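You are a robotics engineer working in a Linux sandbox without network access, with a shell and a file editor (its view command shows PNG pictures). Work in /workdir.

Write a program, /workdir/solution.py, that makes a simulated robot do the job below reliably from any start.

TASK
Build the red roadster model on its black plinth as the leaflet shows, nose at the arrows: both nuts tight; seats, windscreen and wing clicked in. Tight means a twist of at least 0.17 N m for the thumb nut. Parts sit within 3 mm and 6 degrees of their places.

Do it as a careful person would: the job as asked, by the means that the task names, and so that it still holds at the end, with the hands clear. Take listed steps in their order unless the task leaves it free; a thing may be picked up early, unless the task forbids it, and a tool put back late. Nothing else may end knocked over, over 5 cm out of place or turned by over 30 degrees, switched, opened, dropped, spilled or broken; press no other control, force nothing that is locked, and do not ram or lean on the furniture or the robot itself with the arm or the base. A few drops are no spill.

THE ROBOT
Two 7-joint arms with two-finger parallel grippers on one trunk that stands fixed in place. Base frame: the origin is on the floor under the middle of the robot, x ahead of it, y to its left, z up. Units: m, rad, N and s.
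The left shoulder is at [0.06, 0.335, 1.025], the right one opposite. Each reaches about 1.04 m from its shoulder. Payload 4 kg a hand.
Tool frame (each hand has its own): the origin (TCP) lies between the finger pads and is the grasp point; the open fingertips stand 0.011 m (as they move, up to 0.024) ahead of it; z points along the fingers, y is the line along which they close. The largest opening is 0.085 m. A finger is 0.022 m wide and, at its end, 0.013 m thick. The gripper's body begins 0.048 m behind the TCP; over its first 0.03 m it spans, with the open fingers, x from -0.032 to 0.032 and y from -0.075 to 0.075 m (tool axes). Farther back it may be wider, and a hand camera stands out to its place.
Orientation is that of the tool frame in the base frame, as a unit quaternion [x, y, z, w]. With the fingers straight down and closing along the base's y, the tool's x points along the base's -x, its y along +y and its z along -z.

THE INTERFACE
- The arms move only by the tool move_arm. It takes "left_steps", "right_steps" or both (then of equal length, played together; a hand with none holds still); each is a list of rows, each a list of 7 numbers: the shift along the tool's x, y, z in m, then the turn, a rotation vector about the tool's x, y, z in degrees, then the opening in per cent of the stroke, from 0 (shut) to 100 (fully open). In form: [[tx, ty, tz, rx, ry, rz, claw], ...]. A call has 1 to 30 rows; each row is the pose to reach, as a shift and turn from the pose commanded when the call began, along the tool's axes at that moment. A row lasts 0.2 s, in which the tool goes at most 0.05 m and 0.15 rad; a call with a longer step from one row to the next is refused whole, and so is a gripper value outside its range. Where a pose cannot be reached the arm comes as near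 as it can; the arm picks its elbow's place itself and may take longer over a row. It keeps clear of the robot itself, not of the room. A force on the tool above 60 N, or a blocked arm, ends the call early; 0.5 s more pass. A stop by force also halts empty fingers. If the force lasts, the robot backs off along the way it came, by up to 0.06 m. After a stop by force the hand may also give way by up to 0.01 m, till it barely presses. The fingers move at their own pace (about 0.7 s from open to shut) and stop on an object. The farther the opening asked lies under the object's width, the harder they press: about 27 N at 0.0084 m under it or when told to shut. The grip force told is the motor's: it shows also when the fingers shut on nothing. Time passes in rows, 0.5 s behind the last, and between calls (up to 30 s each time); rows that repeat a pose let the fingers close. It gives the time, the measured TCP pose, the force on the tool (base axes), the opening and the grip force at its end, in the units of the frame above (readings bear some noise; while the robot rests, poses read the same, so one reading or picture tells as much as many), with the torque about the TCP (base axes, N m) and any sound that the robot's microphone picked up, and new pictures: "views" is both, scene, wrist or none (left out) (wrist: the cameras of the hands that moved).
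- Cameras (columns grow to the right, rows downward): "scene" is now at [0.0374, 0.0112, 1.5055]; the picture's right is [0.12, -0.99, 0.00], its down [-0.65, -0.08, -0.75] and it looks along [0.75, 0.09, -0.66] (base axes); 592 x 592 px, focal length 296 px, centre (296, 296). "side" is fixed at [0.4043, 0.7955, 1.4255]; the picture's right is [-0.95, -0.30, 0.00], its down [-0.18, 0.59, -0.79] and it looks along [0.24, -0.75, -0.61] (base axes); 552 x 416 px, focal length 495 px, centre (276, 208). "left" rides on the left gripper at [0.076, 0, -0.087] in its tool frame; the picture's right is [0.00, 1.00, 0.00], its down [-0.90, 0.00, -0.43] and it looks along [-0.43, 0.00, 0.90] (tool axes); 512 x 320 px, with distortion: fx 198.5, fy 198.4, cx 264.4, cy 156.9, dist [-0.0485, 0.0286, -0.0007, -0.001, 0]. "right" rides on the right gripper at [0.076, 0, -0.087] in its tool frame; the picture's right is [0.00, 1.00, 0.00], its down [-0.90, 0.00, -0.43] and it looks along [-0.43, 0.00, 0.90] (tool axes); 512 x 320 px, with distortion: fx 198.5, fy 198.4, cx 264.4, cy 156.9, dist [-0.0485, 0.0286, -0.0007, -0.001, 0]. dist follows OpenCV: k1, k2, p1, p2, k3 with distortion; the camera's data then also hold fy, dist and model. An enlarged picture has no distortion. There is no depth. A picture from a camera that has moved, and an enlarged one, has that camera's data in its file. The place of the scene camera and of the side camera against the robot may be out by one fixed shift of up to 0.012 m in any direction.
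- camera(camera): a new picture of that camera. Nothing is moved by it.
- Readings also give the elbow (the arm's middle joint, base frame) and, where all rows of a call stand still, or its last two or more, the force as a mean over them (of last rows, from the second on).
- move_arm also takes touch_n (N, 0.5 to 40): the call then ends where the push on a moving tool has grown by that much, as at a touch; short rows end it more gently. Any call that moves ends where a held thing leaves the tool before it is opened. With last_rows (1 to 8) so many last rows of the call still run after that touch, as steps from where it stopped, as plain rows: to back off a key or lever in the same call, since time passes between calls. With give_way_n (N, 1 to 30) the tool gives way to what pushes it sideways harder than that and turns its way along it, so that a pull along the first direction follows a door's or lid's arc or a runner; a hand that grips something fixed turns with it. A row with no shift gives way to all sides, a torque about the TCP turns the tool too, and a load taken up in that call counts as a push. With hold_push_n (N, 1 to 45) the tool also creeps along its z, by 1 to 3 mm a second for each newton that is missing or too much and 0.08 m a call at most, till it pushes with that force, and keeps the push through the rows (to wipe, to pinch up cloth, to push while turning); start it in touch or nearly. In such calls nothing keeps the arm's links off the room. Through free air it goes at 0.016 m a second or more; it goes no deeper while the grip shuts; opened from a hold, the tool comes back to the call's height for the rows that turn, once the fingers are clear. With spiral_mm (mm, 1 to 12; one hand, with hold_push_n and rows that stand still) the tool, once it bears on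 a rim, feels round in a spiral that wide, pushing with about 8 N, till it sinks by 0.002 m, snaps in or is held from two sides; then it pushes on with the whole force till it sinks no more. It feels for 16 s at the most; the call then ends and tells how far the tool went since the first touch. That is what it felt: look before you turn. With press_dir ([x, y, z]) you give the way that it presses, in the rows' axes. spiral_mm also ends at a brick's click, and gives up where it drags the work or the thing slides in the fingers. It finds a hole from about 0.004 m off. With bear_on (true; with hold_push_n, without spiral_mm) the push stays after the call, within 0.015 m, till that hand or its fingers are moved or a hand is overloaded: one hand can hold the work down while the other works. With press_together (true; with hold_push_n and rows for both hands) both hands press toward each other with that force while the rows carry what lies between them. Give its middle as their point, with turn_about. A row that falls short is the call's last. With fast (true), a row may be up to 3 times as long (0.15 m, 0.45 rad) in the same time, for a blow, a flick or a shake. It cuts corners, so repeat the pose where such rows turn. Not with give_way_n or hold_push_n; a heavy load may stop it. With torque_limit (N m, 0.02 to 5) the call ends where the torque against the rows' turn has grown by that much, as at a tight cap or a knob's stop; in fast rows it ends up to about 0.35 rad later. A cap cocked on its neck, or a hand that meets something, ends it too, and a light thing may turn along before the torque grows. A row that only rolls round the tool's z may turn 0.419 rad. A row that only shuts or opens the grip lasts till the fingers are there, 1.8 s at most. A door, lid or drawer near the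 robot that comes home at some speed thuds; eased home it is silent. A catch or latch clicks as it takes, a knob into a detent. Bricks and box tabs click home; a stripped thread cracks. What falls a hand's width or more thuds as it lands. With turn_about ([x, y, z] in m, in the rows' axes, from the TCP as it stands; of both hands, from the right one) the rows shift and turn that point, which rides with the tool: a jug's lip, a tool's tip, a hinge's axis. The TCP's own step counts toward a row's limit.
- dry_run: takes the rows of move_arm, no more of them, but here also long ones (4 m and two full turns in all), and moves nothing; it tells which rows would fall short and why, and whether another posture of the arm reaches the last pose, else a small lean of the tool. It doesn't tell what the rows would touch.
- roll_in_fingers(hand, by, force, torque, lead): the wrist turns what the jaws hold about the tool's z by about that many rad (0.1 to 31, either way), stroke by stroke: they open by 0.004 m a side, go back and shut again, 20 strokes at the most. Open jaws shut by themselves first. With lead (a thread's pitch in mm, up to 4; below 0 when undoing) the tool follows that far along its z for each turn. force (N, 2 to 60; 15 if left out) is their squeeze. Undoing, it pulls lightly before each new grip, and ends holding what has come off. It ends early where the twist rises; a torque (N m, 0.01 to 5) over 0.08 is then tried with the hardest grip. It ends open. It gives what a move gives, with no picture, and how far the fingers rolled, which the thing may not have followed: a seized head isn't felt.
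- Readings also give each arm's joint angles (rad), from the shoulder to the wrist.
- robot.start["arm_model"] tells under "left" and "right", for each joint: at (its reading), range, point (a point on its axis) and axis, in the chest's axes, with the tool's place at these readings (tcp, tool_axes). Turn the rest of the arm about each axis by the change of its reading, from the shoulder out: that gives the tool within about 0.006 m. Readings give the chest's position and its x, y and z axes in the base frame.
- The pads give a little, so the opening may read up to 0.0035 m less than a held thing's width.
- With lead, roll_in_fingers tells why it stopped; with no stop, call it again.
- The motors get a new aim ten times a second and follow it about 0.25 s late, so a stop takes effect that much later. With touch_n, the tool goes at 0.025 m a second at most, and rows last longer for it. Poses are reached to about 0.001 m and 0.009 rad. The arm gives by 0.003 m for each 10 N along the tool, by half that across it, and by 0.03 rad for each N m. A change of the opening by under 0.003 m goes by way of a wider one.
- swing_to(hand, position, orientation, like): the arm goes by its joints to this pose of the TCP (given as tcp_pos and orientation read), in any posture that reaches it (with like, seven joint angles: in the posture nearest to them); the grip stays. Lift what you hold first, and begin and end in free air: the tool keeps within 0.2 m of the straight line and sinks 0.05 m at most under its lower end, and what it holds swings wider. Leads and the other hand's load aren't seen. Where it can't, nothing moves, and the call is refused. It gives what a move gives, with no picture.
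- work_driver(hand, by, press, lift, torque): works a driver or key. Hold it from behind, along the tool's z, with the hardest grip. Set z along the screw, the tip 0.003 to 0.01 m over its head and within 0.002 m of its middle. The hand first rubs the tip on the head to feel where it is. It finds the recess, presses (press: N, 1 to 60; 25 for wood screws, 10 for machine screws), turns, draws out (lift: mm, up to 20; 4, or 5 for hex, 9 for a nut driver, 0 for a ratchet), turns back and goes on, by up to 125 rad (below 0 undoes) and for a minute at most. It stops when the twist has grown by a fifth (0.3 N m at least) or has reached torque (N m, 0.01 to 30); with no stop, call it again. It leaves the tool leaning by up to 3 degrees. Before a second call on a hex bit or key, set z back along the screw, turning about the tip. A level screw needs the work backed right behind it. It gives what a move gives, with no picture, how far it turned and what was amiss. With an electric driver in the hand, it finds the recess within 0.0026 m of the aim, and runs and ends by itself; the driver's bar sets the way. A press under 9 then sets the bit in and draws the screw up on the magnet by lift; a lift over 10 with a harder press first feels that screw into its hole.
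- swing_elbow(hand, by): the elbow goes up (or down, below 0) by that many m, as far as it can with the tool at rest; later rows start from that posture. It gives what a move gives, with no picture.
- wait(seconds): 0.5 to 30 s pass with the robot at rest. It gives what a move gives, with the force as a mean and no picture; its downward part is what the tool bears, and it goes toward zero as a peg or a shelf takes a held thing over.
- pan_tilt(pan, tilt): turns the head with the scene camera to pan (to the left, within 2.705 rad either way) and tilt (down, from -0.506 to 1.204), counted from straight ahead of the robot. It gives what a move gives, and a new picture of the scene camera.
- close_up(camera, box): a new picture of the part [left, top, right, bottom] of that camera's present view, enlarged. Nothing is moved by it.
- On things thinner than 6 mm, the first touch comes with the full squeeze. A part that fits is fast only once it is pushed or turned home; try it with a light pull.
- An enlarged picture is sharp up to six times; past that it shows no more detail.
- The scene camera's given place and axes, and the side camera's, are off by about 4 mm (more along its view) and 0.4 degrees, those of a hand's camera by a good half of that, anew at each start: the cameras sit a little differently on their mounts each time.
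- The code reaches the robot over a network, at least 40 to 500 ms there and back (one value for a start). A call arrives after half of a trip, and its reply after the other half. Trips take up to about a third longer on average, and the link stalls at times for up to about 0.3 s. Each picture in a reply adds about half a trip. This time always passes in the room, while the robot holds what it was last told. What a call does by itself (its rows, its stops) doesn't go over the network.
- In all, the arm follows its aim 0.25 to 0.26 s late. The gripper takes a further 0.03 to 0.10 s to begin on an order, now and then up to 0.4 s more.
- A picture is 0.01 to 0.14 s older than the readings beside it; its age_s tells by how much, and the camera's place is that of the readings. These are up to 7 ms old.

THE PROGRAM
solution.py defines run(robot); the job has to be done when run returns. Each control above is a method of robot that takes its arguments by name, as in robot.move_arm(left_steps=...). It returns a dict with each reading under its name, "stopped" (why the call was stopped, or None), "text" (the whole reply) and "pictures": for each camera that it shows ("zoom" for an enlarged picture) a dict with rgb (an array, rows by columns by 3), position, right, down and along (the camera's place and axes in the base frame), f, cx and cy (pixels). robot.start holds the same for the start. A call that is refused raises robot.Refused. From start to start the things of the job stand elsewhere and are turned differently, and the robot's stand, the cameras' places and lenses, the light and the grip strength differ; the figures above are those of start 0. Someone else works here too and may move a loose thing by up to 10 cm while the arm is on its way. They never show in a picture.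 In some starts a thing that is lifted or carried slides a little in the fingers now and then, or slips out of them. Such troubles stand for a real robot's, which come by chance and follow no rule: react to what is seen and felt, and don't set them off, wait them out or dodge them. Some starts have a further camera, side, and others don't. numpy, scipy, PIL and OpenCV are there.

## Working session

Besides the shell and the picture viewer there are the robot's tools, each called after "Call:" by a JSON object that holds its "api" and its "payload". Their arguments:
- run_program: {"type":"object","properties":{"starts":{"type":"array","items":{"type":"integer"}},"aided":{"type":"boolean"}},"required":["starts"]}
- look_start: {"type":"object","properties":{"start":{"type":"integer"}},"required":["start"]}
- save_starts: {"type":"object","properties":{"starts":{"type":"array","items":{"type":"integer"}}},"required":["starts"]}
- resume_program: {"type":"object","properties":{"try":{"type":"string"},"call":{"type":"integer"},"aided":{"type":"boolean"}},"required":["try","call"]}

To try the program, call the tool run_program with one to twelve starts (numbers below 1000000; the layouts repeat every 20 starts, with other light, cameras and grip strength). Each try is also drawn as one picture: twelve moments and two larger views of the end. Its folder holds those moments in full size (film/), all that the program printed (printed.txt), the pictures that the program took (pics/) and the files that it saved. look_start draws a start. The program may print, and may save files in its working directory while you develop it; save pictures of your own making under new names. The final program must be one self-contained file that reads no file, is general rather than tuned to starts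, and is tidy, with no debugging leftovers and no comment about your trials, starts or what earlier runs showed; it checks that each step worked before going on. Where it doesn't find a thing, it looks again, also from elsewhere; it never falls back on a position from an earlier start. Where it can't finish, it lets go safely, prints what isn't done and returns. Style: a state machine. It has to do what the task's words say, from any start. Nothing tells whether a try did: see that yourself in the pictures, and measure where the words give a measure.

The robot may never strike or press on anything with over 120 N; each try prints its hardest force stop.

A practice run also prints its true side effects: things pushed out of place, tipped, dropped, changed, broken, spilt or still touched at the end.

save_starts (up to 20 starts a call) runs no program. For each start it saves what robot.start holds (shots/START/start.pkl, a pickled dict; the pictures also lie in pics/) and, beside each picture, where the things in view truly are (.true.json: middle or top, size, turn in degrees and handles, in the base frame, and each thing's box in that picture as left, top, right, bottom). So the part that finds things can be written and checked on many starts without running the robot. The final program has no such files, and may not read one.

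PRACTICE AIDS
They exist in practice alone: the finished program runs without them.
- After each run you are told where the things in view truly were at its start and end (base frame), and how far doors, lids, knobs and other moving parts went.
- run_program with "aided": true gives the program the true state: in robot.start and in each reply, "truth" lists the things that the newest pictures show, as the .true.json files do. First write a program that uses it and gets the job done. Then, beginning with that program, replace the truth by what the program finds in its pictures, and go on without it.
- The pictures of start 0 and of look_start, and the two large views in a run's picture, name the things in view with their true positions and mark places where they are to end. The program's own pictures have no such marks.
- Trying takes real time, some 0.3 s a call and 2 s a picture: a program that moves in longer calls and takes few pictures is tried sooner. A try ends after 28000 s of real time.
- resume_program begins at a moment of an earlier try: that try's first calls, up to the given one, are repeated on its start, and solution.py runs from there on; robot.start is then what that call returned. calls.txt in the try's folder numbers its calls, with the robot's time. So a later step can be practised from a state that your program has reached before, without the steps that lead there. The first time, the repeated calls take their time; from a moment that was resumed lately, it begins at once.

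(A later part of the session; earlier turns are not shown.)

```bash
cd /workdir; ls -la --time-style=full-iso runs/00[789]*/{scene.pkl,printed.txt}; head -128 runs/007*/printed.txt | cut -c1-150; grep "^t " runs/00[789]*/printed.txt
```

```text
-rw-r--r-- 1 agent agent   15067 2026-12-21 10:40:01.345948227 +0000 runs/007_start1/printed.txt
-rw-r--r-- 1 agent agent 1150974 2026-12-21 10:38:18.213226920 +0000 runs/007_start1/scene.pkl
-rw-r--r-- 1 agent agent   14555 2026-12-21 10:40:07.225948429 +0000 runs/007_start2/printed.txt
-rw-r--r-- 1 agent agent 1167774 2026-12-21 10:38:18.580179700 +0000 runs/007_start2/scene.pkl
-rw-r--r-- 1 agent agent   15012 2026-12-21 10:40:07.989948456 +0000 runs/007_start3/printed.txt
-rw-r--r-- 1 agent agent 2508353 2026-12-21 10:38:21.813944797 +0000 runs/007_start3/scene.pkl
==> runs/007_start1/printed.txt <==
t 8.06807541847229
step         cmd [5. 0. 0.] err [-0.4 -0.5  0.6] [0. 0. 0.] [0.267, 0.796, -0.272, 1.162, 0.206, 1.203, 1.038]
step         cmd [0. 0. 0.] err [-0.2  0.1 -0.3] [0. 0. 0.] [0.267, 0.785, -0.272, 1.187, 0.206, 1.19, 1.033]
step         cmd [-5. -0. -0.] err [-0.4 -0.1  0.3] [0. 0. 0.] [0.269, 0.773, -0.274, 1.208, 0.206, 1.18, 1.026]
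step         cmd [0. 0. 0.] err [0.2 0.1 0.6] [0. 0. 0.] [0.267, 0.785, -0.274, 1.183, 0.206, 1.192, 1.033]
step         cmd [0. 5. 0.] err [ 0.1 -0.2 -0.1] [ 0.    0.   -0.08] [0.258, 0.782, -0.274, 1.194, 0.206, 1.187, 1.04]
step         cmd [0. 0. 0.] err [ 0.1 -0.4  0.1] [0. 0. 0.] [0.269, 0.785, -0.272, 1.183, 0.206, 1.192, 1.031]
step         cmd [-0. -5. -0.] err [ 0.  -0.1  0.3] [0. 0. 0.] [0.276, 0.789, -0.272, 1.175, 0.206, 1.197, 1.026]
step         cmd [0. 0. 0.] err [ 0.  -0.9  0. ] [0. 0. 0.] [0.269, 0.787, -0.274, 1.183, 0.206, 1.192, 1.031]
step         cmd [0. 0. 5.] err [-0.1 -0.6  1.2] [0. 0. 0.] [0.269, 0.78, -0.274, 1.175, 0.204, 1.206, 1.033]
step         cmd [0. 0. 0.] err [ 0.2 -1.  -0.4] [0. 0. 0.] [0.269, 0.787, -0.274, 1.182, 0.206, 1.192, 1.031]
step         cmd [-0. -0. -5.] err [ 0.  -0.7  0.6] [0. 0. 0.] [0.269, 0.791, -0.272, 1.189, 0.208, 1.182, 1.03]
step         cmd [0. 0. 0.] err [-0.1 -0.6  0.5] [0. 0. 0.] [0.267, 0.785, -0.274, 1.183, 0.206, 1.192, 1.031]
rest         cmd [0. 0. 0.] err [-0.1 -0.5  0.2] [0. 0. 0.] [0.267, 0.785, -0.274, 1.183, 0.206, 1.192, 1.031]
away         cmd [5. 5. 5.] err [ 0.3 -0.9  0.5] [ 0.    0.   -0.08] [0.258, 0.789, -0.274, 1.159, 0.206, 1.213, 1.045]
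dither 3     cmd [0. 0. 0.] err [ 0.2 -0.1  1. ] [0. 0. 0.] [0.267, 0.785, -0.274, 1.183, 0.206, 1.194, 1.031]
away         cmd [-5. -5. -5.] err [-0.6  0.1  0.5] [ 0.    0.   -0.08] [0.278, 0.784, -0.274, 1.204, 0.208, 1.175, 1.018]
dither 3     cmd [0. 0. 0.] err [-0.1 -0.7  0.3] [0. 0. 0.] [0.267, 0.785, -0.276, 1.183, 0.208, 1.192, 1.031]
away         cmd [ 5. -5.  0.] err [-0.7 -0.1  0.2] [0. 0. 0.] [0.276, 0.801, -0.274, 1.155, 0.208, 1.206, 1.03]
dither 3     cmd [0. 0. 0.] err [ 0.1 -1.1  0.8] [0. 0. 0.] [0.269, 0.787, -0.276, 1.182, 0.208, 1.194, 1.03]
away         cmd [5. 5. 5.] err [ 0.1 -0.4  1. ] [ 0.    0.   -0.08] [0.257, 0.787, -0.278, 1.162, 0.206, 1.213, 1.045]
dither 2     cmd [0. 0. 0.] err [ 0.2 -0.4  0.6] [0. 0. 0.] [0.267, 0.785, -0.276, 1.183, 0.208, 1.194, 1.031]
away         cmd [-5. -5. -5.] err [ 0.3 -0.8  0.5] [ 0.    0.   -0.08] [0.278, 0.785, -0.276, 1.201, 0.209, 1.176, 1.016]
dither 2     cmd [0. 0. 0.] err [ 0.  -0.6  0.4] [0. 0. 0.] [0.267, 0.785, -0.278, 1.183, 0.208, 1.192, 1.03]
away         cmd [ 5. -5.  0.] err [-0.4 -0.6  0.9] [0. 0. 0.] [0.276, 0.801, -0.276, 1.152, 0.209, 1.21, 1.028]
dither 2     cmd [0. 0. 0.] err [ 0.  -0.2  0.3] [0. 0. 0.] [0.265, 0.785, -0.278, 1.183, 0.209, 1.192, 1.03]
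away         cmd [5. 5. 5.] err [-0.6 -0.5  0.4] [-0.16  0.   -0.08] [0.257, 0.785, -0.278, 1.166, 0.208, 1.21, 1.044]
dither 2     cmd [0. 0. 0.] err [-0.1 -0.5  0.7] [0. 0. 0.] [0.265, 0.785, -0.278, 1.182, 0.209, 1.194, 1.03]
away         cmd [-5. -5. -5.] err [0.2 0.1 0.4] [0. 0. 0.] [0.276, 0.785, -0.278, 1.203, 0.211, 1.175, 1.018]
dither 2     cmd [0. 0. 0.] err [ 0.  -0.3 -0.3] [0. 0. 0.] [0.265, 0.787, -0.278, 1.183, 0.209, 1.192, 1.03]
away         cmd [ 5. -5.  0.] err [ 0.1 -0.4  1. ] [0. 0. 0.] [0.274, 0.801, -0.276, 1.15, 0.209, 1.211, 1.028]
dither 2     cmd [0. 0. 0.] err [-0.1 -0.9  1.2] [0. 0. 0.] [0.267, 0.785, -0.279, 1.182, 0.209, 1.194, 1.03]
away         cmd [5. 5. 0.] err [-0.1 -0.3  1.2] [ 0.    0.   -0.08] [0.255, 0.791, -0.279, 1.169, 0.209, 1.201, 1.042]
back         cmd [0. 0. 0.] err [-0.3 -0.1  0.8] [0. 0. 0.] [0.265, 0.785, -0.278, 1.183, 0.209, 1.194, 1.03]
down         cmd [ 0.  0. -2.] err [ 0.1 -0.1  0.4] [0. 0. 0.] [0.265, 0.789, -0.278, 1.185, 0.211, 1.189, 1.03]
down         cmd [ 0.  0. -4.] err [ 0.1 -0.3  0.1] [0. 0. 0.] [0.265, 0.791, -0.278, 1.189, 0.211, 1.183, 1.028]
down         cmd [ 0.  0. -6.] err [ 0.4 -0.4  1. ] [0. 0. 0.] [0.265, 0.792, -0.278, 1.19, 0.211, 1.18, 1.028]
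down         cmd [ 0.  0. -9.] err [ 0.  -0.3  0.7] [0. 0. 0.] [0.265, 0.796, -0.278, 1.194, 0.213, 1.173, 1.028]
down         cmd [  0.   0. -12.] err [ 0.5 -0.5  0.4] [0. 0. 0.] [0.265, 0.799, -0.276, 1.197, 0.213, 1.166, 1.026]
down         cmd [  0.   0. -16.] err [-0.2 -0.1  0.8] [0. 0. 0.] [0.265, 0.801, -0.276, 1.208, 0.215, 1.154, 1.025]
down         cmd [  0.   0. -20.] err [-0.5 -0.4  1. ] [0. 0. 0.] [0.265, 0.806, -0.276, 1.211, 0.216, 1.147, 1.025]
up           cmd [0. 0. 0.] err [ 0.3 -0.6 -0.2] [-0.08 -0.08 -0.  ] [0.265, 0.787, -0.279, 1.183, 0.211, 1.192, 1.03]
away         cmd [-5. -5.  0.] err [ 0.6 -1.   1.1] [-0.08 -0.08 -0.16] [0.276, 0.782, -0.279, 1.19, 0.211, 1.19, 1.018]
back         cmd [0. 0. 0.] err [ 0.1 -0.8  0.5] [0. 0. 0.] [0.265, 0.787, -0.279, 1.18, 0.211, 1.196, 1.03]
down         cmd [ 0.  0. -2.] err [ 0.3 -0.7  0.2] [0. 0. 0.] [0.265, 0.791, -0.279, 1.183, 0.211, 1.19, 1.028]
down         cmd [ 0.  0. -4.] err [ 0.4 -0.7  0.7] [0. 0. 0.] [0.265, 0.792, -0.279, 1.185, 0.211, 1.185, 1.028]
down         cmd [ 0.  0. -6.] err [ 0.3 -0.7  0.5] [0. 0. 0.] [0.265, 0.794, -0.278, 1.19, 0.213, 1.18, 1.028]
down         cmd [ 0.  0. -9.] err [ 0.4 -0.9  0.4] [0. 0. 0.] [0.265, 0.796, -0.278, 1.194, 0.213, 1.171, 1.026]
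down         cmd [  0.   0. -12.] err [ 0.4 -0.9  0.7] [0. 0. 0.] [0.265, 0.799, -0.278, 1.197, 0.215, 1.166, 1.026]
down         cmd [  0.   0. -16.] err [ 0.4 -0.8  1.3] [0. 0. 0.] [0.265, 0.803, -0.278, 1.204, 0.215, 1.157, 1.025]
down         cmd [  0.   0. -20.] err [-0.4 -0.9  0. ] [0. 0. 0.] [0.265, 0.806, -0.276, 1.211, 0.216, 1.145, 1.023]
up           cmd [0. 0. 0.] err [ 0.  -0.5  0.8] [-0.08 -0.08 -0.  ] [0.265, 0.785, -0.281, 1.183, 0.211, 1.194, 1.028]
small y      cmd [0.  0.3 0. ] err [ 0.  -0.8  0.8] [0. 0. 0.] [0.265, 0.787, -0.281, 1.182, 0.211, 1.194, 1.028]
small y      cmd [0.  0.6 0. ] err [ 0.  -1.1  0.7] [0. 0. 0.] [0.265, 0.787, -0.281, 1.182, 0.211, 1.194, 1.028]
small y      cmd [0.  0.9 0. ] err [-0.3 -0.4  0.7] [0. 0. 0.] [0.264, 0.785, -0.281, 1.185, 0.211, 1.192, 1.03]
small y      cmd [0.  1.2 0. ] err [-0.3 -0.8  0.9] [0. 0. 0.] [0.264, 0.785, -0.281, 1.185, 0.211, 1.194, 1.03]
small y      cmd [0.  1.5 0. ] err [-0.3 -1.1  0.8] [0. 0. 0.] [0.264, 0.785, -0.281, 1.185, 0.211, 1.194, 1.03]
small y      cmd [0.  1.8 0. ] err [-0.3 -0.3  0.6] [0. 0. 0.] [0.262, 0.784, -0.281, 1.187, 0.211, 1.192, 1.031]
small y      cmd [0.  1.5 0. ] err [-0.3 -0.1  0.7] [0. 0. 0.] [0.262, 0.784, -0.281, 1.187, 0.211, 1.192, 1.031]
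small y      cmd [0.  1.2 0. ] err [-0.1 -1.   0.7] [0. 0. 0.] [0.264, 0.785, -0.281, 1.185, 0.211, 1.194, 1.03]
small y      cmd [0.  0.9 0. ] err [-0.1 -0.6  0.7] [0. 0. 0.] [0.264, 0.785, -0.281, 1.185, 0.211, 1.192, 1.03]
small y      cmd [0.  0.6 0. ] err [ 0.2 -1.3  0.5] [0. 0. 0.] [0.265, 0.787, -0.281, 1.182, 0.211, 1.194, 1.028]
small y      cmd [0.  0.3 0. ] err [ 0.2 -0.8  0.1] [0. 0. 0.] [0.265, 0.787, -0.281, 1.183, 0.211, 1.192, 1.028]
small y      cmd [0. 0. 0.] err [ 0.2 -0.6  0.2] [0. 0. 0.] [0.265, 0.787, -0.281, 1.183, 0.211, 1.192, 1.028]
small y      cmd [ 0.  -0.3  0. ] err [ 0.2 -0.2  0.2] [0. 0. 0.] [0.265, 0.787, -0.281, 1.183, 0.211, 1.192, 1.028]
t 57.38475561141968
step         cmd [5. 0. 0.] err [-0.6 -0.6  0.6] [ 0.    0.   -0.08] [0.386, 0.935, -0.415, 0.913, 0.337, 1.346, 0.857]
step         cmd [0. 0. 0.] err [-0.3  0.   0.7] [ 0.    0.   -0.08] [0.386, 0.925, -0.417, 0.935, 0.337, 1.333, 0.85]
step         cmd [-5. -0. -0.] err [-0.9  0.2  0.2] [ 0.    0.   -0.08] [0.386, 0.913, -0.417, 0.963, 0.335, 1.319, 0.84]
step         cmd [0. 0. 0.] err [ 0.  -0.3  0.2] [ 0.08 -0.08  0.08] [0.386, 0.925, -0.417, 0.935, 0.335, 1.333, 0.85]
step         cmd [0. 5. 0.] err [0.1 0.2 0.2] [ 0.08 -0.08 -0.08] [0.398, 0.934, -0.414, 0.918, 0.337, 1.342, 0.845]
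step         cmd [0. 0. 0.] err [-0.7  0.3  0.1] [0. 0. 0.] [0.387, 0.925, -0.415, 0.937, 0.335, 1.332, 0.85]
step         cmd [-0. -5. -0.] err [0.  0.5 0.9] [ 0.    0.   -0.08] [0.377, 0.918, -0.417, 0.948, 0.335, 1.328, 0.855]
step         cmd [0. 0. 0.] err [-0.7  0.2  0.2] [ 0.    0.   -0.08] [0.387, 0.925, -0.415, 0.937, 0.335, 1.333, 0.848]
step         cmd [0. 0. 5.] err [0.4 0.2 1.2] [ 0.    0.   -0.08] [0.387, 0.922, -0.415, 0.923, 0.333, 1.347, 0.853]
step         cmd [0. 0. 0.] err [-0.4  0.   0.2] [ 0.    0.   -0.08] [0.387, 0.925, -0.415, 0.935, 0.335, 1.333, 0.85]
step         cmd [-0. -0. -5.] err [0.  0.1 1. ] [ 0.    0.   -0.08] [0.387, 0.929, -0.414, 0.942, 0.335, 1.323, 0.848]
step         cmd [0. 0. 0.] err [-0.5  0.8  1.2] [ 0.    0.   -0.08] [0.389, 0.923, -0.414, 0.935, 0.333, 1.333, 0.85]
rest         cmd [0. 0. 0.] err [-0.5  0.9  0.7] [ 0.    0.   -0.08] [0.389, 0.925, -0.414, 0.934, 0.333, 1.333, 0.85]
away         cmd [5. 5. 5.] err [-0.7  0.   0.8] [ 0.08  0.08 -0.08] [0.398, 0.939, -0.412, 0.887, 0.333, 1.367, 0.855]
dither 3     cmd [0. 0. 0.] err [-0.6  0.9  0.2] [ 0.    0.   -0.08] [0.389, 0.925, -0.412, 0.935, 0.333, 1.332, 0.85]
away         cmd [-5. -5. -5.] err [0.1 0.1 0.9] [ 0.    0.   -0.08] [0.377, 0.911, -0.414, 0.983, 0.333, 1.302, 0.846]
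dither 3     cmd [0. 0. 0.] err [-0.3  0.6  0.5] [ 0.    0.   -0.08] [0.389, 0.925, -0.412, 0.934, 0.332, 1.333, 0.852]
away         cmd [ 5. -5.  0.] err [-0.6  0.7  0.6] [ 0.    0.   -0.08] [0.38, 0.929, -0.412, 0.925, 0.332, 1.339, 0.864]
dither 3     cmd [0. 0. 0.] err [-0.6  1.   0.5] [ 0.    0.   -0.08] [0.391, 0.925, -0.41, 0.935, 0.33, 1.333, 0.85]
away         cmd [5. 5. 5.] err [-0.3  0.7  1. ] [ 0.    0.   -0.08] [0.401, 0.939, -0.408, 0.883, 0.33, 1.367, 0.859]
dither 2     cmd [0. 0. 0.] err [-0.7  0.4  0.7] [ 0.    0.   -0.08] [0.391, 0.923, -0.408, 0.937, 0.33, 1.332, 0.852]
away         cmd [-5. -5. -5.] err [-0.9  0.2  0.1] [ 0.    0.   -0.08] [0.379, 0.909, -0.41, 0.986, 0.33, 1.3, 0.846]
dither 2     cmd [0. 0. 0.] err [0.1 0.8 0.5] [ 0.    0.   -0.08] [0.391, 0.925, -0.407, 0.932, 0.328, 1.333, 0.853]
away         cmd [ 5. -5.  0.] err [-0.1  1.   0.2] [ 0.    0.   -0.08] [0.382, 0.93, -0.407, 0.923, 0.328, 1.339, 0.866]
dither 2     cmd [0. 0. 0.] err [-0.1  0.8  1.1] [ 0.    0.   -0.08] [0.379, 0.93, -0.443, 0.932, 0.358, 1.34, 0.838]
away         cmd [5. 5. 5.] err [-0.   0.5  0.3] [ 0.    0.   -0.08] [0.389, 0.946, -0.442, 0.881, 0.358, 1.372, 0.845]
dither 2     cmd [0. 0. 0.] err [-0.4  0.8  1.3] [ 0.    0.   -0.08] [0.379, 0.929, -0.443, 0.932, 0.358, 1.339, 0.838]
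away         cmd [-5. -5. -5.] err [-0.2  0.3  0.6] [0. 0. 0.] [0.367, 0.916, -0.443, 0.983, 0.358, 1.307, 0.833]
dither 2     cmd [0. 0. 0.] err [-0.6  0.   1.1] [ 0.    0.   -0.08] [0.377, 0.927, -0.442, 0.935, 0.356, 1.337, 0.838]
away         cmd [ 5. -5.  0.] err [-0.  -0.1  0. ] [ 0.    0.   -0.08] [0.368, 0.934, -0.442, 0.925, 0.356, 1.342, 0.852]
dither 2     cmd [0. 0. 0.] err [-0.1  0.3  1. ] [ 0.    0.   -0.08] [0.379, 0.929, -0.44, 0.934, 0.356, 1.339, 0.84]
away         cmd [5. 5. 0.] err [-0.3  0.2  0.4] [ 0.08  0.08 -0.08] [0.389, 0.949, -0.436, 0.892, 0.356, 1.36, 0.845]
back         cmd [0. 0. 0.] err [-0.2  0.3  0.4] [ 0.    0.   -0.08] [0.379, 0.929, -0.44, 0.935, 0.354, 1.335, 0.84]
down         cmd [ 0.  0. -2.] err [-0.1  0.4  0.8] [ 0.    0.   -0.08] [0.379, 0.93, -0.44, 0.935, 0.356, 1.335, 0.84]
down         cmd [ 0.  0. -4.] err [0.  0.3 0.1] [ 0.    0.   -0.08] [0.379, 0.934, -0.438, 0.939, 0.356, 1.328, 0.84]
down         cmd [ 0.  0. -6.] err [0.1 0.5 0.8] [ 0.    0.   -0.08] [0.379, 0.935, -0.438, 0.941, 0.356, 1.325, 0.838]
down         cmd [ 0.  0. -9.] err [-0.6  0.5  0.3] [ 0.    0.   -0.08] [0.379, 0.935, -0.436, 0.951, 0.358, 1.314, 0.836]
down         cmd [  0.   0. -12.] err [-0.7  0.7  1.1] [ 0.    0.   -0.08] [0.379, 0.937, -0.436, 0.953, 0.358, 1.311, 0.834]
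down         cmd [  0.   0. -16.] err [-0.7  0.7  0.2] [ 0.    0.   -0.08] [0.379, 0.942, -0.435, 0.962, 0.36, 1.299, 0.833]
down         cmd [  0.   0. -20.] err [-0.7  1.   0.5] [ 0.    0.   -0.08] [0.379, 0.946, -0.435, 0.967, 0.36, 1.29, 0.831]
up           cmd [0. 0. 0.] err [-0.1  0.9  0.6] [-0.08  0.08 -0.08] [0.382, 0.932, -0.436, 0.927, 0.353, 1.344, 0.841]
away         cmd [-5. -5.  0.] err [-0.2  0.2  0.2] [-0.08  0.08 -0.08] [0.37, 0.913, -0.438, 0.969, 0.351, 1.321, 0.836]
back         cmd [0. 0. 0.] err [-0.2  0.5  0.3] [-0.08  0.08 -0.08] [0.382, 0.932, -0.436, 0.927, 0.353, 1.342, 0.841]
down         cmd [ 0.  0. -2.] err [-0.3  0.9  0.5] [-0.    0.16 -0.08] [0.382, 0.934, -0.435, 0.93, 0.353, 1.339, 0.841]
down         cmd [ 0.  0. -4.] err [-0.5  0.8  0.4] [-0.    0.16 -0.08] [0.38, 0.935, -0.435, 0.935, 0.353, 1.333, 0.84]
down         cmd [ 0.  0. -6.] err [-0.3  1.   0.9] [-0.    0.16 -0.08] [0.38, 0.935, -0.435, 0.937, 0.354, 1.33, 0.84]
down         cmd [ 0.  0. -9.] err [-0.3  1.   0.5] [-0.08  0.08 -0.08] [0.38, 0.939, -0.433, 0.942, 0.354, 1.321, 0.838]
down         cmd [  0.   0. -12.] err [-0.2  1.1 -0.1] [-0.    0.16 -0.08] [0.38, 0.942, -0.433, 0.946, 0.356, 1.314, 0.836]
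down         cmd [  0.   0. -16.] err [-0.3  1.1  0.3] [-0.    0.16 -0.08] [0.38, 0.946, -0.431, 0.951, 0.356, 1.306, 0.836]
down         cmd [  0.   0. -20.] err [-0.3  1.3  0.4] [-0.    0.16 -0.08] [0.38, 0.949, -0.431, 0.958, 0.358, 1.297, 0.834]
up           cmd [0. 0. 0.] err [-0.2  1.2  0. ] [-0.    0.16 -0.08] [0.382, 0.932, -0.435, 0.927, 0.351, 1.342, 0.841]
small y      cmd [0.  0.3 0. ] err [-0.1  0.8  0.1] [-0.08  0.08 -0.08] [0.384, 0.932, -0.433, 0.927, 0.351, 1.342, 0.841]
small y      cmd [0.  0.6 0. ] err [-0.1  0.5  0.1] [-0.08  0.08 -0.08] [0.384, 0.932, -0.433, 0.927, 0.351, 1.342, 0.841]
small y      cmd [0.  0.9 0. ] err [-0.3  1.4  0.2] [-0.08  0.08 -0.08] [0.386, 0.934, -0.433, 0.923, 0.351, 1.344, 0.841]
small y      cmd [0.  1.2 0. ] err [-0.4  1.   0. ] [-0.    0.16 -0.08] [0.386, 0.934, -0.433, 0.925, 0.351, 1.344, 0.841]
small y      cmd [0.  1.5 0. ] err [-0.3  0.7  0.1] [-0.08  0.08 -0.08] [0.386, 0.934, -0.433, 0.925, 0.351, 1.344, 0.841]
small y      cmd [0.  1.8 0. ] err [-0.4  1.3  0.2] [-0.08  0.08 -0.08] [0.387, 0.934, -0.433, 0.922, 0.351, 1.346, 0.84]
small y      cmd [0.  1.5 0. ] err [-0.4  0.5 -0.3] [-0.    0.16 -0.08] [0.386, 0.934, -0.433, 0.925, 0.351, 1.344, 0.841]
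small y      cmd [0.  1.2 0. ] err [-0.4  1.1  0.8] [-0.08  0.08 -0.08] [0.386, 0.932, -0.433, 0.923, 0.351, 1.344, 0.841]
< truncated lines 134-272 >
...p         cmd [-5. -0. -0.] err [-0.1 -0.6 -0.3] [-0.08 -0.08  0.  ] [0.237, 0.789, -0.339, 1.196, 0.255, 1.194, 0.995]
step         cmd [0. 0. 0.] err [ 0.1 -0.3 -0.5] [0. 0. 0.] [0.237, 0.801, -0.339, 1.173, 0.255, 1.206, 1.0]
step         cmd [0. 5. 0.] err [ 1.1 -0.9  1. ] [-0.08 -0.08  0.  ] [0.229, 0.796, -0.339, 1.176, 0.255, 1.206, 1.009]
step         cmd [0. 0. 0.] err [ 0.9 -1.1  0.7] [ 0.08 -0.08  0.  ] [0.239, 0.801, -0.337, 1.166, 0.255, 1.211, 1.002]
step         cmd [-0. -5. -0.] err [ 0.9 -1.4  0.6] [0. 0. 0.] [0.25, 0.806, -0.337, 1.157, 0.255, 1.215, 0.995]
step         cmd [0. 0. 0.] err [ 0.9 -1.   0.8] [-0.08 -0.08  0.  ] [0.237, 0.801, -0.339, 1.168, 0.255, 1.21, 1.002]
step         cmd [0. 0. 5.] err [-0.2 -1.2  0.2] [-0.08 -0.08  0.  ] [0.239, 0.794, -0.339, 1.166, 0.253, 1.218, 1.002]
step         cmd [0. 0. 0.] err [-0.3 -1.2  0.6] [0. 0. 0.] [0.239, 0.799, -0.339, 1.171, 0.255, 1.21, 1.0]
step         cmd [-0. -0. -5.] err [-0.3 -1.2 -0.1] [0. 0. 0.] [0.239, 0.805, -0.337, 1.18, 0.257, 1.196, 0.998]
step         cmd [0. 0. 0.] err [-0.4 -1.3  0.3] [-0.08 -0.08  0.  ] [0.239, 0.799, -0.339, 1.173, 0.255, 1.208, 1.0]
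rest         cmd [0. 0. 0.] err [-0.4 -1.3  0.4] [0. 0. 0.] [0.239, 0.799, -0.339, 1.173, 0.255, 1.208, 1.0]
away         cmd [5. 5. 5.] err [-0.3 -1.   0.6] [-0.08 -0.08  0.  ] [0.229, 0.801, -0.339, 1.152, 0.253, 1.225, 1.016]
dither 3     cmd [0. 0. 0.] err [ 1.2 -0.4 -0.5] [0. 0. 0.] [0.237, 0.803, -0.337, 1.168, 0.255, 1.208, 1.002]
away         cmd [-5. -5. -5.] err [ 1.  -0.2  0.1] [ 0.08 -0.08  0.  ] [0.248, 0.801, -0.337, 1.189, 0.257, 1.19, 0.988]
dither 3     cmd [0. 0. 0.] err [ 0.4 -0.8 -0.6] [0. 0. 0.] [0.237, 0.801, -0.337, 1.171, 0.255, 1.206, 1.002]
away         cmd [ 5. -5.  0.] err [ 0.7 -1.2 -0.4] [-0.08 -0.08  0.  ] [0.248, 0.819, -0.335, 1.138, 0.257, 1.223, 1.0]
dither 3     cmd [0. 0. 0.] err [ 0.5 -0.8 -0.5] [0. 0. 0.] [0.239, 0.801, -0.337, 1.171, 0.255, 1.206, 1.002]
away         cmd [5. 5. 5.] err [ 0.1 -1.  -0.6] [0. 0. 0.] [0.229, 0.803, -0.339, 1.152, 0.253, 1.223, 1.016]
dither 2     cmd [0. 0. 0.] err [ 0.7 -1.  -0.4] [0. 0. 0.] [0.239, 0.803, -0.337, 1.169, 0.255, 1.208, 1.002]
away         cmd [-5. -5. -5.] err [ 0.1 -0.4 -1. ] [ 0.08 -0.08  0.  ] [0.248, 0.799, -0.337, 1.194, 0.257, 1.185, 0.986]
dither 2     cmd [0. 0. 0.] err [ 0.7 -0.4  0.5] [-0.08 -0.08  0.  ] [0.237, 0.799, -0.337, 1.171, 0.255, 1.208, 1.002]
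away         cmd [ 5. -5.  0.] err [ 1.  -0.3  0.4] [0. 0. 0.] [0.246, 0.817, -0.335, 1.136, 0.255, 1.225, 1.002]
dither 2     cmd [0. 0. 0.] err [ 0.3 -1.3  0.5] [0. 0. 0.] [0.239, 0.801, -0.337, 1.169, 0.255, 1.21, 1.002]
away         cmd [5. 5. 5.] err [ 0.6 -0.7  0.5] [-0.08 -0.08  0.  ] [0.229, 0.801, -0.339, 1.15, 0.253, 1.227, 1.016]
dither 2     cmd [0. 0. 0.] err [ 0.1 -1.2  0.2] [-0.08 -0.08  0.  ] [0.239, 0.801, -0.337, 1.171, 0.255, 1.208, 1.0]
away         cmd [-5. -5. -5.] err [ 0.1 -1.3 -0.7] [ 0.08  0.08 -0.  ] [0.25, 0.801, -0.337, 1.192, 0.257, 1.189, 0.986]
dither 2     cmd [0. 0. 0.] err [ 0.8 -1.4 -0.3] [0. 0. 0.] [0.239, 0.803, -0.337, 1.168, 0.255, 1.208, 1.0]
away         cmd [ 5. -5.  0.] err [ 1.3 -1.4 -0.2] [0. 0. 0.] [0.25, 0.819, -0.335, 1.134, 0.255, 1.227, 1.0]
dither 2     cmd [0. 0. 0.] err [ 0.1 -0.8  0.3] [0. 0. 0.] [0.239, 0.801, -0.337, 1.171, 0.255, 1.208, 1.002]
away         cmd [5. 5. 0.] err [ 0.4 -0.8  0.3] [0. 0. 0.] [0.229, 0.806, -0.337, 1.157, 0.255, 1.215, 1.014]
back         cmd [0. 0. 0.] err [ 0.8 -1.   0.3] [ 0.08 -0.08  0.  ] [0.239, 0.801, -0.337, 1.169, 0.255, 1.21, 1.0]
down         cmd [ 0.  0. -2.] err [ 0.7 -1.  -0.3] [0. 0. 0.] [0.239, 0.805, -0.337, 1.171, 0.255, 1.204, 1.0]
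down         cmd [ 0.  0. -4.] err [ 0.8 -1.2 -0.4] [0. 0. 0.] [0.239, 0.806, -0.337, 1.173, 0.257, 1.199, 1.0]
down         cmd [ 0.  0. -6.] err [ 1.  -1.4 -0.3] [0. 0. 0.] [0.239, 0.81, -0.335, 1.176, 0.257, 1.196, 1.0]
down         cmd [ 0.  0. -9.] err [ 1.  -1.1  0.2] [0. 0. 0.] [0.239, 0.812, -0.335, 1.182, 0.257, 1.189, 0.998]
down         cmd [  0.   0. -12.] err [ 0.7 -1.  -0.8] [ 0.08  0.08 -0.  ] [0.239, 0.815, -0.333, 1.185, 0.258, 1.18, 0.998]
down         cmd [  0.   0. -16.] err [ 0.6 -1.   0.4] [0. 0. 0.] [0.239, 0.817, -0.333, 1.192, 0.26, 1.171, 0.997]
down         cmd [  0.   0. -20.] err [ 1.  -1.2  0.7] [-0.08 -0.08  0.  ] [0.239, 0.822, -0.332, 1.196, 0.262, 1.162, 0.995]
up           cmd [0. 0. 0.] err [ 0.8 -1.   0.9] [0. 0. 0.] [0.239, 0.801, -0.337, 1.169, 0.253, 1.21, 1.002]
away         cmd [-5. -5.  0.] err [ 0.6 -1.3  1. ] [ 0.08 -0.08  0.  ] [0.25, 0.794, -0.337, 1.18, 0.255, 1.204, 0.99]
back         cmd [0. 0. 0.] err [ 0.6 -1.6  0. ] [0. 0. 0.] [0.239, 0.803, -0.337, 1.168, 0.255, 1.21, 1.0]
down         cmd [ 0.  0. -2.] err [ 0.4 -0.9  0.1] [0. 0. 0.] [0.239, 0.803, -0.337, 1.173, 0.255, 1.204, 1.0]
down         cmd [ 0.  0. -4.] err [ 0.4 -1.1 -0.3] [0. 0. 0.] [0.239, 0.806, -0.337, 1.176, 0.257, 1.197, 1.0]
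down         cmd [ 0.  0. -6.] err [ 0.6 -1.2 -0.6] [0. 0. 0.] [0.239, 0.808, -0.335, 1.178, 0.257, 1.194, 0.998]
down         cmd [ 0.  0. -9.] err [ 0.6 -1.2 -0.8] [0. 0. 0.] [0.239, 0.812, -0.335, 1.183, 0.258, 1.185, 0.998]
down         cmd [  0.   0. -12.] err [ 0.4 -1.2  0.2] [0. 0. 0.] [0.239, 0.813, -0.335, 1.187, 0.258, 1.18, 0.997]
down         cmd [  0.   0. -16.] err [ 1.7 -1.3  0.2] [0. 0. 0.] [0.239, 0.82, -0.333, 1.187, 0.26, 1.173, 0.997]
down         cmd [  0.   0. -20.] err [ 1.  -0.6 -0.4] [0. 0. 0.] [0.237, 0.822, -0.332, 1.197, 0.262, 1.161, 0.997]
up           cmd [0. 0. 0.] err [ 0.4 -1.2 -0.1] [-0.08 -0.08  0.  ] [0.239, 0.801, -0.337, 1.171, 0.255, 1.208, 1.002]
small y      cmd [0.  0.3 0. ] err [ 0.5 -1.5  0. ] [-0.08 -0.08  0.  ] [0.239, 0.801, -0.337, 1.169, 0.255, 1.208, 1.002]
small y      cmd [0.  0.6 0. ] err [ 0.4 -1.8 -0.1] [0. 0. 0.] [0.239, 0.801, -0.337, 1.169, 0.255, 1.208, 1.002]
small y      cmd [0.  0.9 0. ] err [ 0.4 -2.1  0. ] [0. 0. 0.] [0.239, 0.801, -0.337, 1.169, 0.255, 1.208, 1.002]
small y      cmd [0.  1.2 0. ] err [ 0.5 -1.4 -0.3] [0. 0. 0.] [0.237, 0.801, -0.337, 1.173, 0.255, 1.206, 1.002]
small y      cmd [0.  1.5 0. ] err [ 0.5 -1.8 -0.2] [-0.08 -0.08  0.  ] [0.237, 0.801, -0.337, 1.173, 0.255, 1.206, 1.002]
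small y      cmd [0.  1.8 0. ] err [ 0.1 -0.8 -0.3] [0. 0. 0.] [0.236, 0.799, -0.337, 1.175, 0.255, 1.206, 1.004]
small y      cmd [0.  1.5 0. ] err [ 0.1 -0.6 -0.1] [-0.08 -0.08  0.  ] [0.236, 0.799, -0.337, 1.175, 0.255, 1.206, 1.004]
small y      cmd [0.  1.2 0. ] err [ 0.1 -0.3 -0.2] [0. 0. 0.] [0.236, 0.799, -0.337, 1.175, 0.255, 1.206, 1.004]
small y      cmd [0.  0.9 0. ] err [ 0.1 -1.2 -0.1] [0. 0. 0.] [0.237, 0.801, -0.337, 1.173, 0.255, 1.206, 1.002]
small y      cmd [0.  0.6 0. ] err [ 0.3 -0.7  0.8] [0. 0. 0.] [0.237, 0.799, -0.337, 1.171, 0.255, 1.208, 1.002]
small y      cmd [0.  0.3 0. ] err [ 0.3 -0.4  1. ] [-0.08 -0.08  0.  ] [0.237, 0.799, -0.337, 1.171, 0.255, 1.21, 1.002]
small y      cmd [0. 0. 0.] err [ 0.6 -1.2  0.1] [0. 0. 0.] [0.239, 0.801, -0.337, 1.169, 0.255, 1.21, 1.002]
small y      cmd [ 0.  -0.3  0. ] err [ 0.6 -0.9  0.2] [0. 0. 0.] [0.239, 0.801, -0.337, 1.169, 0.255, 1.21, 1.002]
t 63.58034038543701
step         cmd [5. 0. 0.] err [-1.2  0.8  0.3] [0.16 0.   0.16] [0.34, 0.962, -0.564, 0.908, 0.466, 1.377, 0.785]
step         cmd [0. 0. 0.] err [-0.9 -0.3 -0.4] [0. 0. 0.] [0.337, 0.951, -0.565, 0.935, 0.464, 1.361, 0.775]
step         cmd [-5. -0. -0.] err [-0.1  0.7 -1.3] [0. 0. 0.] [0.337, 0.942, -0.565, 0.956, 0.464, 1.351, 0.766]
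step         cmd [0. 0. 0.] err [0.7 0.5 0.4] [ 0.16 -0.    0.  ] [0.339, 0.953, -0.564, 0.927, 0.464, 1.367, 0.778]
step         cmd [0. 5. 0.] err [-0.2  0.4 -1.4] [0. 0. 0.] [0.349, 0.96, -0.562, 0.916, 0.464, 1.37, 0.773]
step         cmd [0. 0. 0.] err [-0.6 -0.6 -1.1] [ 0.08  0.08 -0.  ] [0.337, 0.951, -0.564, 0.937, 0.463, 1.36, 0.777]
step         cmd [-0. -5. -0.] err [-1.   0.2 -1.1] [ 0.16 -0.    0.  ] [0.328, 0.944, -0.564, 0.951, 0.463, 1.353, 0.78]
step         cmd [0. 0. 0.] err [-1.3 -0.6 -0.3] [ 0.08 -0.08  0.  ] [0.326, 0.953, -0.592, 0.941, 0.487, 1.363, 0.764]
step         cmd [0. 0. 5.] err [-0.9  0.5 -0.2] [ 0.16 -0.    0.  ] [0.33, 0.953, -0.592, 0.925, 0.483, 1.379, 0.768]
step         cmd [0. 0. 0.] err [-0.7  0.2 -1.6] [ 0.08  0.08 -0.  ] [0.33, 0.958, -0.59, 0.934, 0.487, 1.367, 0.764]
step         cmd [-0. -0. -5.] err [-0.7  0.2 -0.3] [0. 0. 0.] [0.328, 0.96, -0.588, 0.942, 0.487, 1.356, 0.763]
step         cmd [0. 0. 0.] err [-0.7  0.4  0.1] [0. 0. 0.] [0.33, 0.955, -0.59, 0.934, 0.485, 1.368, 0.766]
rest         cmd [0. 0. 0.] err [-0.7  0.2  0.3] [0. 0. 0.] [0.33, 0.955, -0.59, 0.932, 0.485, 1.37, 0.766]
away         cmd [5. 5. 5.] err [-1.1  1.3 -0.8] [ 0.08  0.08 -0.  ] [0.346, 0.97, -0.586, 0.881, 0.483, 1.4, 0.775]
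dither 3     cmd [0. 0. 0.] err [-1.   0.3 -0.9] [0. 0. 0.] [0.33, 0.955, -0.585, 0.937, 0.482, 1.365, 0.766]
away         cmd [-5. -5. -5.] err [-1.3 -0.4 -0.7] [0. 0. 0.] [0.316, 0.941, -0.586, 0.986, 0.482, 1.333, 0.757]
dither 3     cmd [0. 0. 0.] err [-0.5 -0.3 -1. ] [0. 0. 0.] [0.332, 0.955, -0.581, 0.935, 0.478, 1.365, 0.77]
away         cmd [ 5. -5.  0.] err [ 0.1  0.3 -0.8] [ 0.08  0.08 -0.  ] [0.323, 0.96, -0.581, 0.922, 0.478, 1.372, 0.784]
dither 3     cmd [0. 0. 0.] err [-1.   0.3 -0.4] [0. 0. 0.] [0.333, 0.953, -0.578, 0.935, 0.475, 1.365, 0.77]
away         cmd [5. 5. 5.] err [-1.   0.5 -0.3] [ 0.08  0.08 -0.  ] [0.349, 0.967, -0.574, 0.883, 0.475, 1.398, 0.78]
dither 2     cmd [0. 0. 0.] err [-0.3  0.6 -1.2] [0. 0. 0.] [0.335, 0.955, -0.574, 0.932, 0.473, 1.365, 0.771]
away         cmd [-5. -5. -5.] err [-0.8  1.  -1.3] [-0.    0.    0.16] [0.323, 0.941, -0.576, 0.981, 0.473, 1.333, 0.763]
dither 2     cmd [0. 0. 0.] err [-0.6  0.3 -1.4] [0. 0. 0.] [0.335, 0.953, -0.572, 0.934, 0.471, 1.363, 0.773]
away         cmd [ 5. -5.  0.] err [-0.2 -0.5 -0.7] [ 0.08  0.08 -0.  ] [0.325, 0.956, -0.572, 0.925, 0.471, 1.368, 0.787]
dither 2     cmd [0. 0. 0.] err [-0.5  0.9 -1.2] [0. 0. 0.] [0.337, 0.955, -0.571, 0.932, 0.469, 1.363, 0.773]
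away         cmd [5. 5. 5.] err [-1.3  1.  -0.9] [ 0.08  0.08 -0.  ] [0.351, 0.967, -0.567, 0.885, 0.469, 1.395, 0.782]
dither 2     cmd [0. 0. 0.] err [-0.4  0.6 -0.1] [0. 0. 0.] [0.337, 0.953, -0.569, 0.93, 0.468, 1.365, 0.775]
away         cmd [-5. -5. -5.] err [-0.8  0.1 -0.2] [-0.    0.    0.16] [0.323, 0.937, -0.569, 0.984, 0.468, 1.332, 0.766]
dither 2     cmd [0. 0. 0.] err [ 0.2 -0.2 -0.1] [0. 0. 0.] [0.337, 0.953, -0.565, 0.93, 0.466, 1.365, 0.778]
away         cmd [ 5. -5.  0.] err [ 0.1  0.4 -0.1] [ 0.16 -0.    0.  ] [0.33, 0.958, -0.565, 0.918, 0.466, 1.37, 0.791]
dither 2     cmd [0. 0. 0.] err [-0.2 -0.1 -0.8] [0. 0. 0.] [0.337, 0.953, -0.564, 0.932, 0.464, 1.363, 0.777]
away         cmd [5. 5. 0.] err [-1.3 -0.1 -0.8] [ 0.08  0.08 -0.  ] [0.349, 0.967, -0.56, 0.897, 0.464, 1.381, 0.782]
back         cmd [0. 0. 0.] err [-0.7  0.4 -1.4] [0. 0. 0.] [0.339, 0.951, -0.562, 0.935, 0.464, 1.36, 0.775]
down         cmd [ 0.  0. -2.] err [-0.5  0.6 -1.3] [0. 0. 0.] [0.339, 0.953, -0.562, 0.937, 0.464, 1.356, 0.775]
down         cmd [ 0.  0. -4.] err [-0.9  0.4 -0.4] [0. 0. 0.] [0.339, 0.955, -0.562, 0.941, 0.464, 1.353, 0.775]
down         cmd [ 0.  0. -6.] err [-0.6  0.6 -0.3] [0. 0. 0.] [0.339, 0.956, -0.56, 0.942, 0.464, 1.349, 0.773]
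down         cmd [ 0.  0. -9.] err [-0.5  0.2 -1. ] [0. 0. 0.] [0.332, 0.963, -0.578, 0.948, 0.48, 1.344, 0.766]
down         cmd [  0.   0. -12.] err [-0.3  0.2 -0.6] [ 0.08  0.08 -0.  ] [0.332, 0.965, -0.576, 0.951, 0.482, 1.339, 0.764]
down         cmd [  0.   0. -16.] err [ 0.5  0.7 -1. ] [ 0.08  0.08 -0.  ] [0.332, 0.972, -0.574, 0.953, 0.483, 1.332, 0.764]
down         cmd [  0.   0. -20.] err [ 0.8  0.8 -1.1] [0. 0. 0.] [0.332, 0.976, -0.572, 0.96, 0.483, 1.321, 0.763]
up           cmd [0. 0. 0.] err [-0.8  1.6 -1.1] [ 0.24 -0.08  0.08] [0.335, 0.953, -0.576, 0.937, 0.475, 1.36, 0.768]
away         cmd [-5. -5.  0.] err [-0.1 -0.2 -0.9] [ 0.24 -0.08  0.08] [0.318, 0.934, -0.579, 0.979, 0.471, 1.339, 0.764]
back         cmd [0. 0. 0.] err [-0.5 -0.6 -1.3] [ 0.24 -0.08  0.08] [0.33, 0.951, -0.574, 0.942, 0.473, 1.356, 0.77]
down         cmd [ 0.  0. -2.] err [ 0.   0.3 -0.6] [ 0.24 -0.08  0.08] [0.332, 0.953, -0.574, 0.941, 0.473, 1.354, 0.77]
down         cmd [ 0.  0. -4.] err [-0.1 -0.8 -0.7] [ 0.24 -0.08  0.08] [0.33, 0.955, -0.574, 0.946, 0.473, 1.349, 0.77]
down         cmd [ 0.  0. -6.] err [-0.1 -0.6 -0.5] [ 0.24 -0.08  0.08] [0.33, 0.956, -0.572, 0.949, 0.475, 1.344, 0.77]
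down         cmd [ 0.  0. -9.] err [-0.2 -0.5 -1.2] [ 0.24 -0.08  0.08] [0.33, 0.958, -0.572, 0.955, 0.475, 1.337, 0.768]
down         cmd [  0.   0. -12.] err [-0.3  0.2 -0.6] [ 0.24 -0.08  0.08] [0.332, 0.962, -0.571, 0.958, 0.476, 1.332, 0.766]
down         cmd [  0.   0. -16.] err [-0.4  0.4  0. ] [ 0.24 -0.08  0.08] [0.33, 0.965, -0.569, 0.963, 0.476, 1.323, 0.764]
down         cmd [  0.   0. -20.] err [ 0.2  0.6 -0.3] [ 0.24 -0.08  0.08] [0.33, 0.97, -0.567, 0.967, 0.478, 1.314, 0.763]
up           cmd [0. 0. 0.] err [-0.7  0.7 -0.7] [ 0.24 -0.08  0.08] [0.333, 0.951, -0.571, 0.939, 0.469, 1.358, 0.771]
small y      cmd [0.  0.3 0. ] err [-0.4  0.5 -0.8] [ 0.24 -0.08  0.08] [0.335, 0.951, -0.571, 0.937, 0.469, 1.358, 0.771]
small y      cmd [0.  0.6 0. ] err [-0.5  0.1 -0.9] [ 0.24 -0.08  0.08] [0.335, 0.951, -0.571, 0.937, 0.469, 1.358, 0.771]
small y      cmd [0.  0.9 0. ] err [-0.4 -0.2 -0.8] [ 0.24 -0.08  0.08] [0.335, 0.951, -0.571, 0.937, 0.469, 1.358, 0.771]
small y      cmd [0.  1.2 0. ] err [-0.4 -0.5 -0.8] [ 0.24 -0.08  0.08] [0.335, 0.951, -0.571, 0.937, 0.469, 1.358, 0.771]
small y      cmd [0.  1.5 0. ] err [-0.7  0.5 -1.1] [ 0.24 -0.08  0.08] [0.337, 0.953, -0.571, 0.935, 0.469, 1.36, 0.771]
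small y      cmd [0.  1.8 0. ] err [-0.6  0.1 -1.2] [ 0.24 -0.08  0.08] [0.337, 0.953, -0.571, 0.935, 0.469, 1.36, 0.771]
small y      cmd [0.  1.5 0. ] err [-0.6  0.4 -1.1] [ 0.24 -0.08  0.08] [0.337, 0.953, -0.571, 0.935, 0.469, 1.36, 0.771]
small y      cmd [0.  1.2 0. ] err [-0.6  0.7 -1.1] [ 0.24 -0.08  0.08] [0.337, 0.953, -0.571, 0.935, 0.469, 1.36, 0.771]
small y      cmd [0.  0.9 0. ] err [-0.4 -0.4 -1.1] [ 0.24 -0.08  0.08] [0.335, 0.951, -0.571, 0.937, 0.469, 1.358, 0.773]
small y      cmd [0.  0.6 0. ] err [-0.4  0.  -1. ] [ 0.24 -0.08  0.08] [0.335, 0.951, -0.571, 0.937, 0.469, 1.358, 0.771]
small y      cmd [0.  0.3 0. ] err [-0.4  0.3 -1.1] [ 0.24 -0.08  0.08] [0.335, 0.951, -0.571, 0.937, 0.469, 1.358, 0.771]
runs/007_start1/printed.txt:t 8.06807541847229
runs/007_start1/printed.txt:t 57.38475561141968
runs/007_start1/printed.txt:t 111.20194172859192
runs/007_start2/printed.txt:t 8.516668558120728
runs/007_start2/printed.txt:t 60.53818416595459
runs/007_start2/printed.txt:t 117.16516399383545
runs/007_start3/printed.txt:t 11.522686958312988
runs/007_start3/printed.txt:t 63.58034038543701
runs/007_start3/printed.txt:t 117.69917941093445
```

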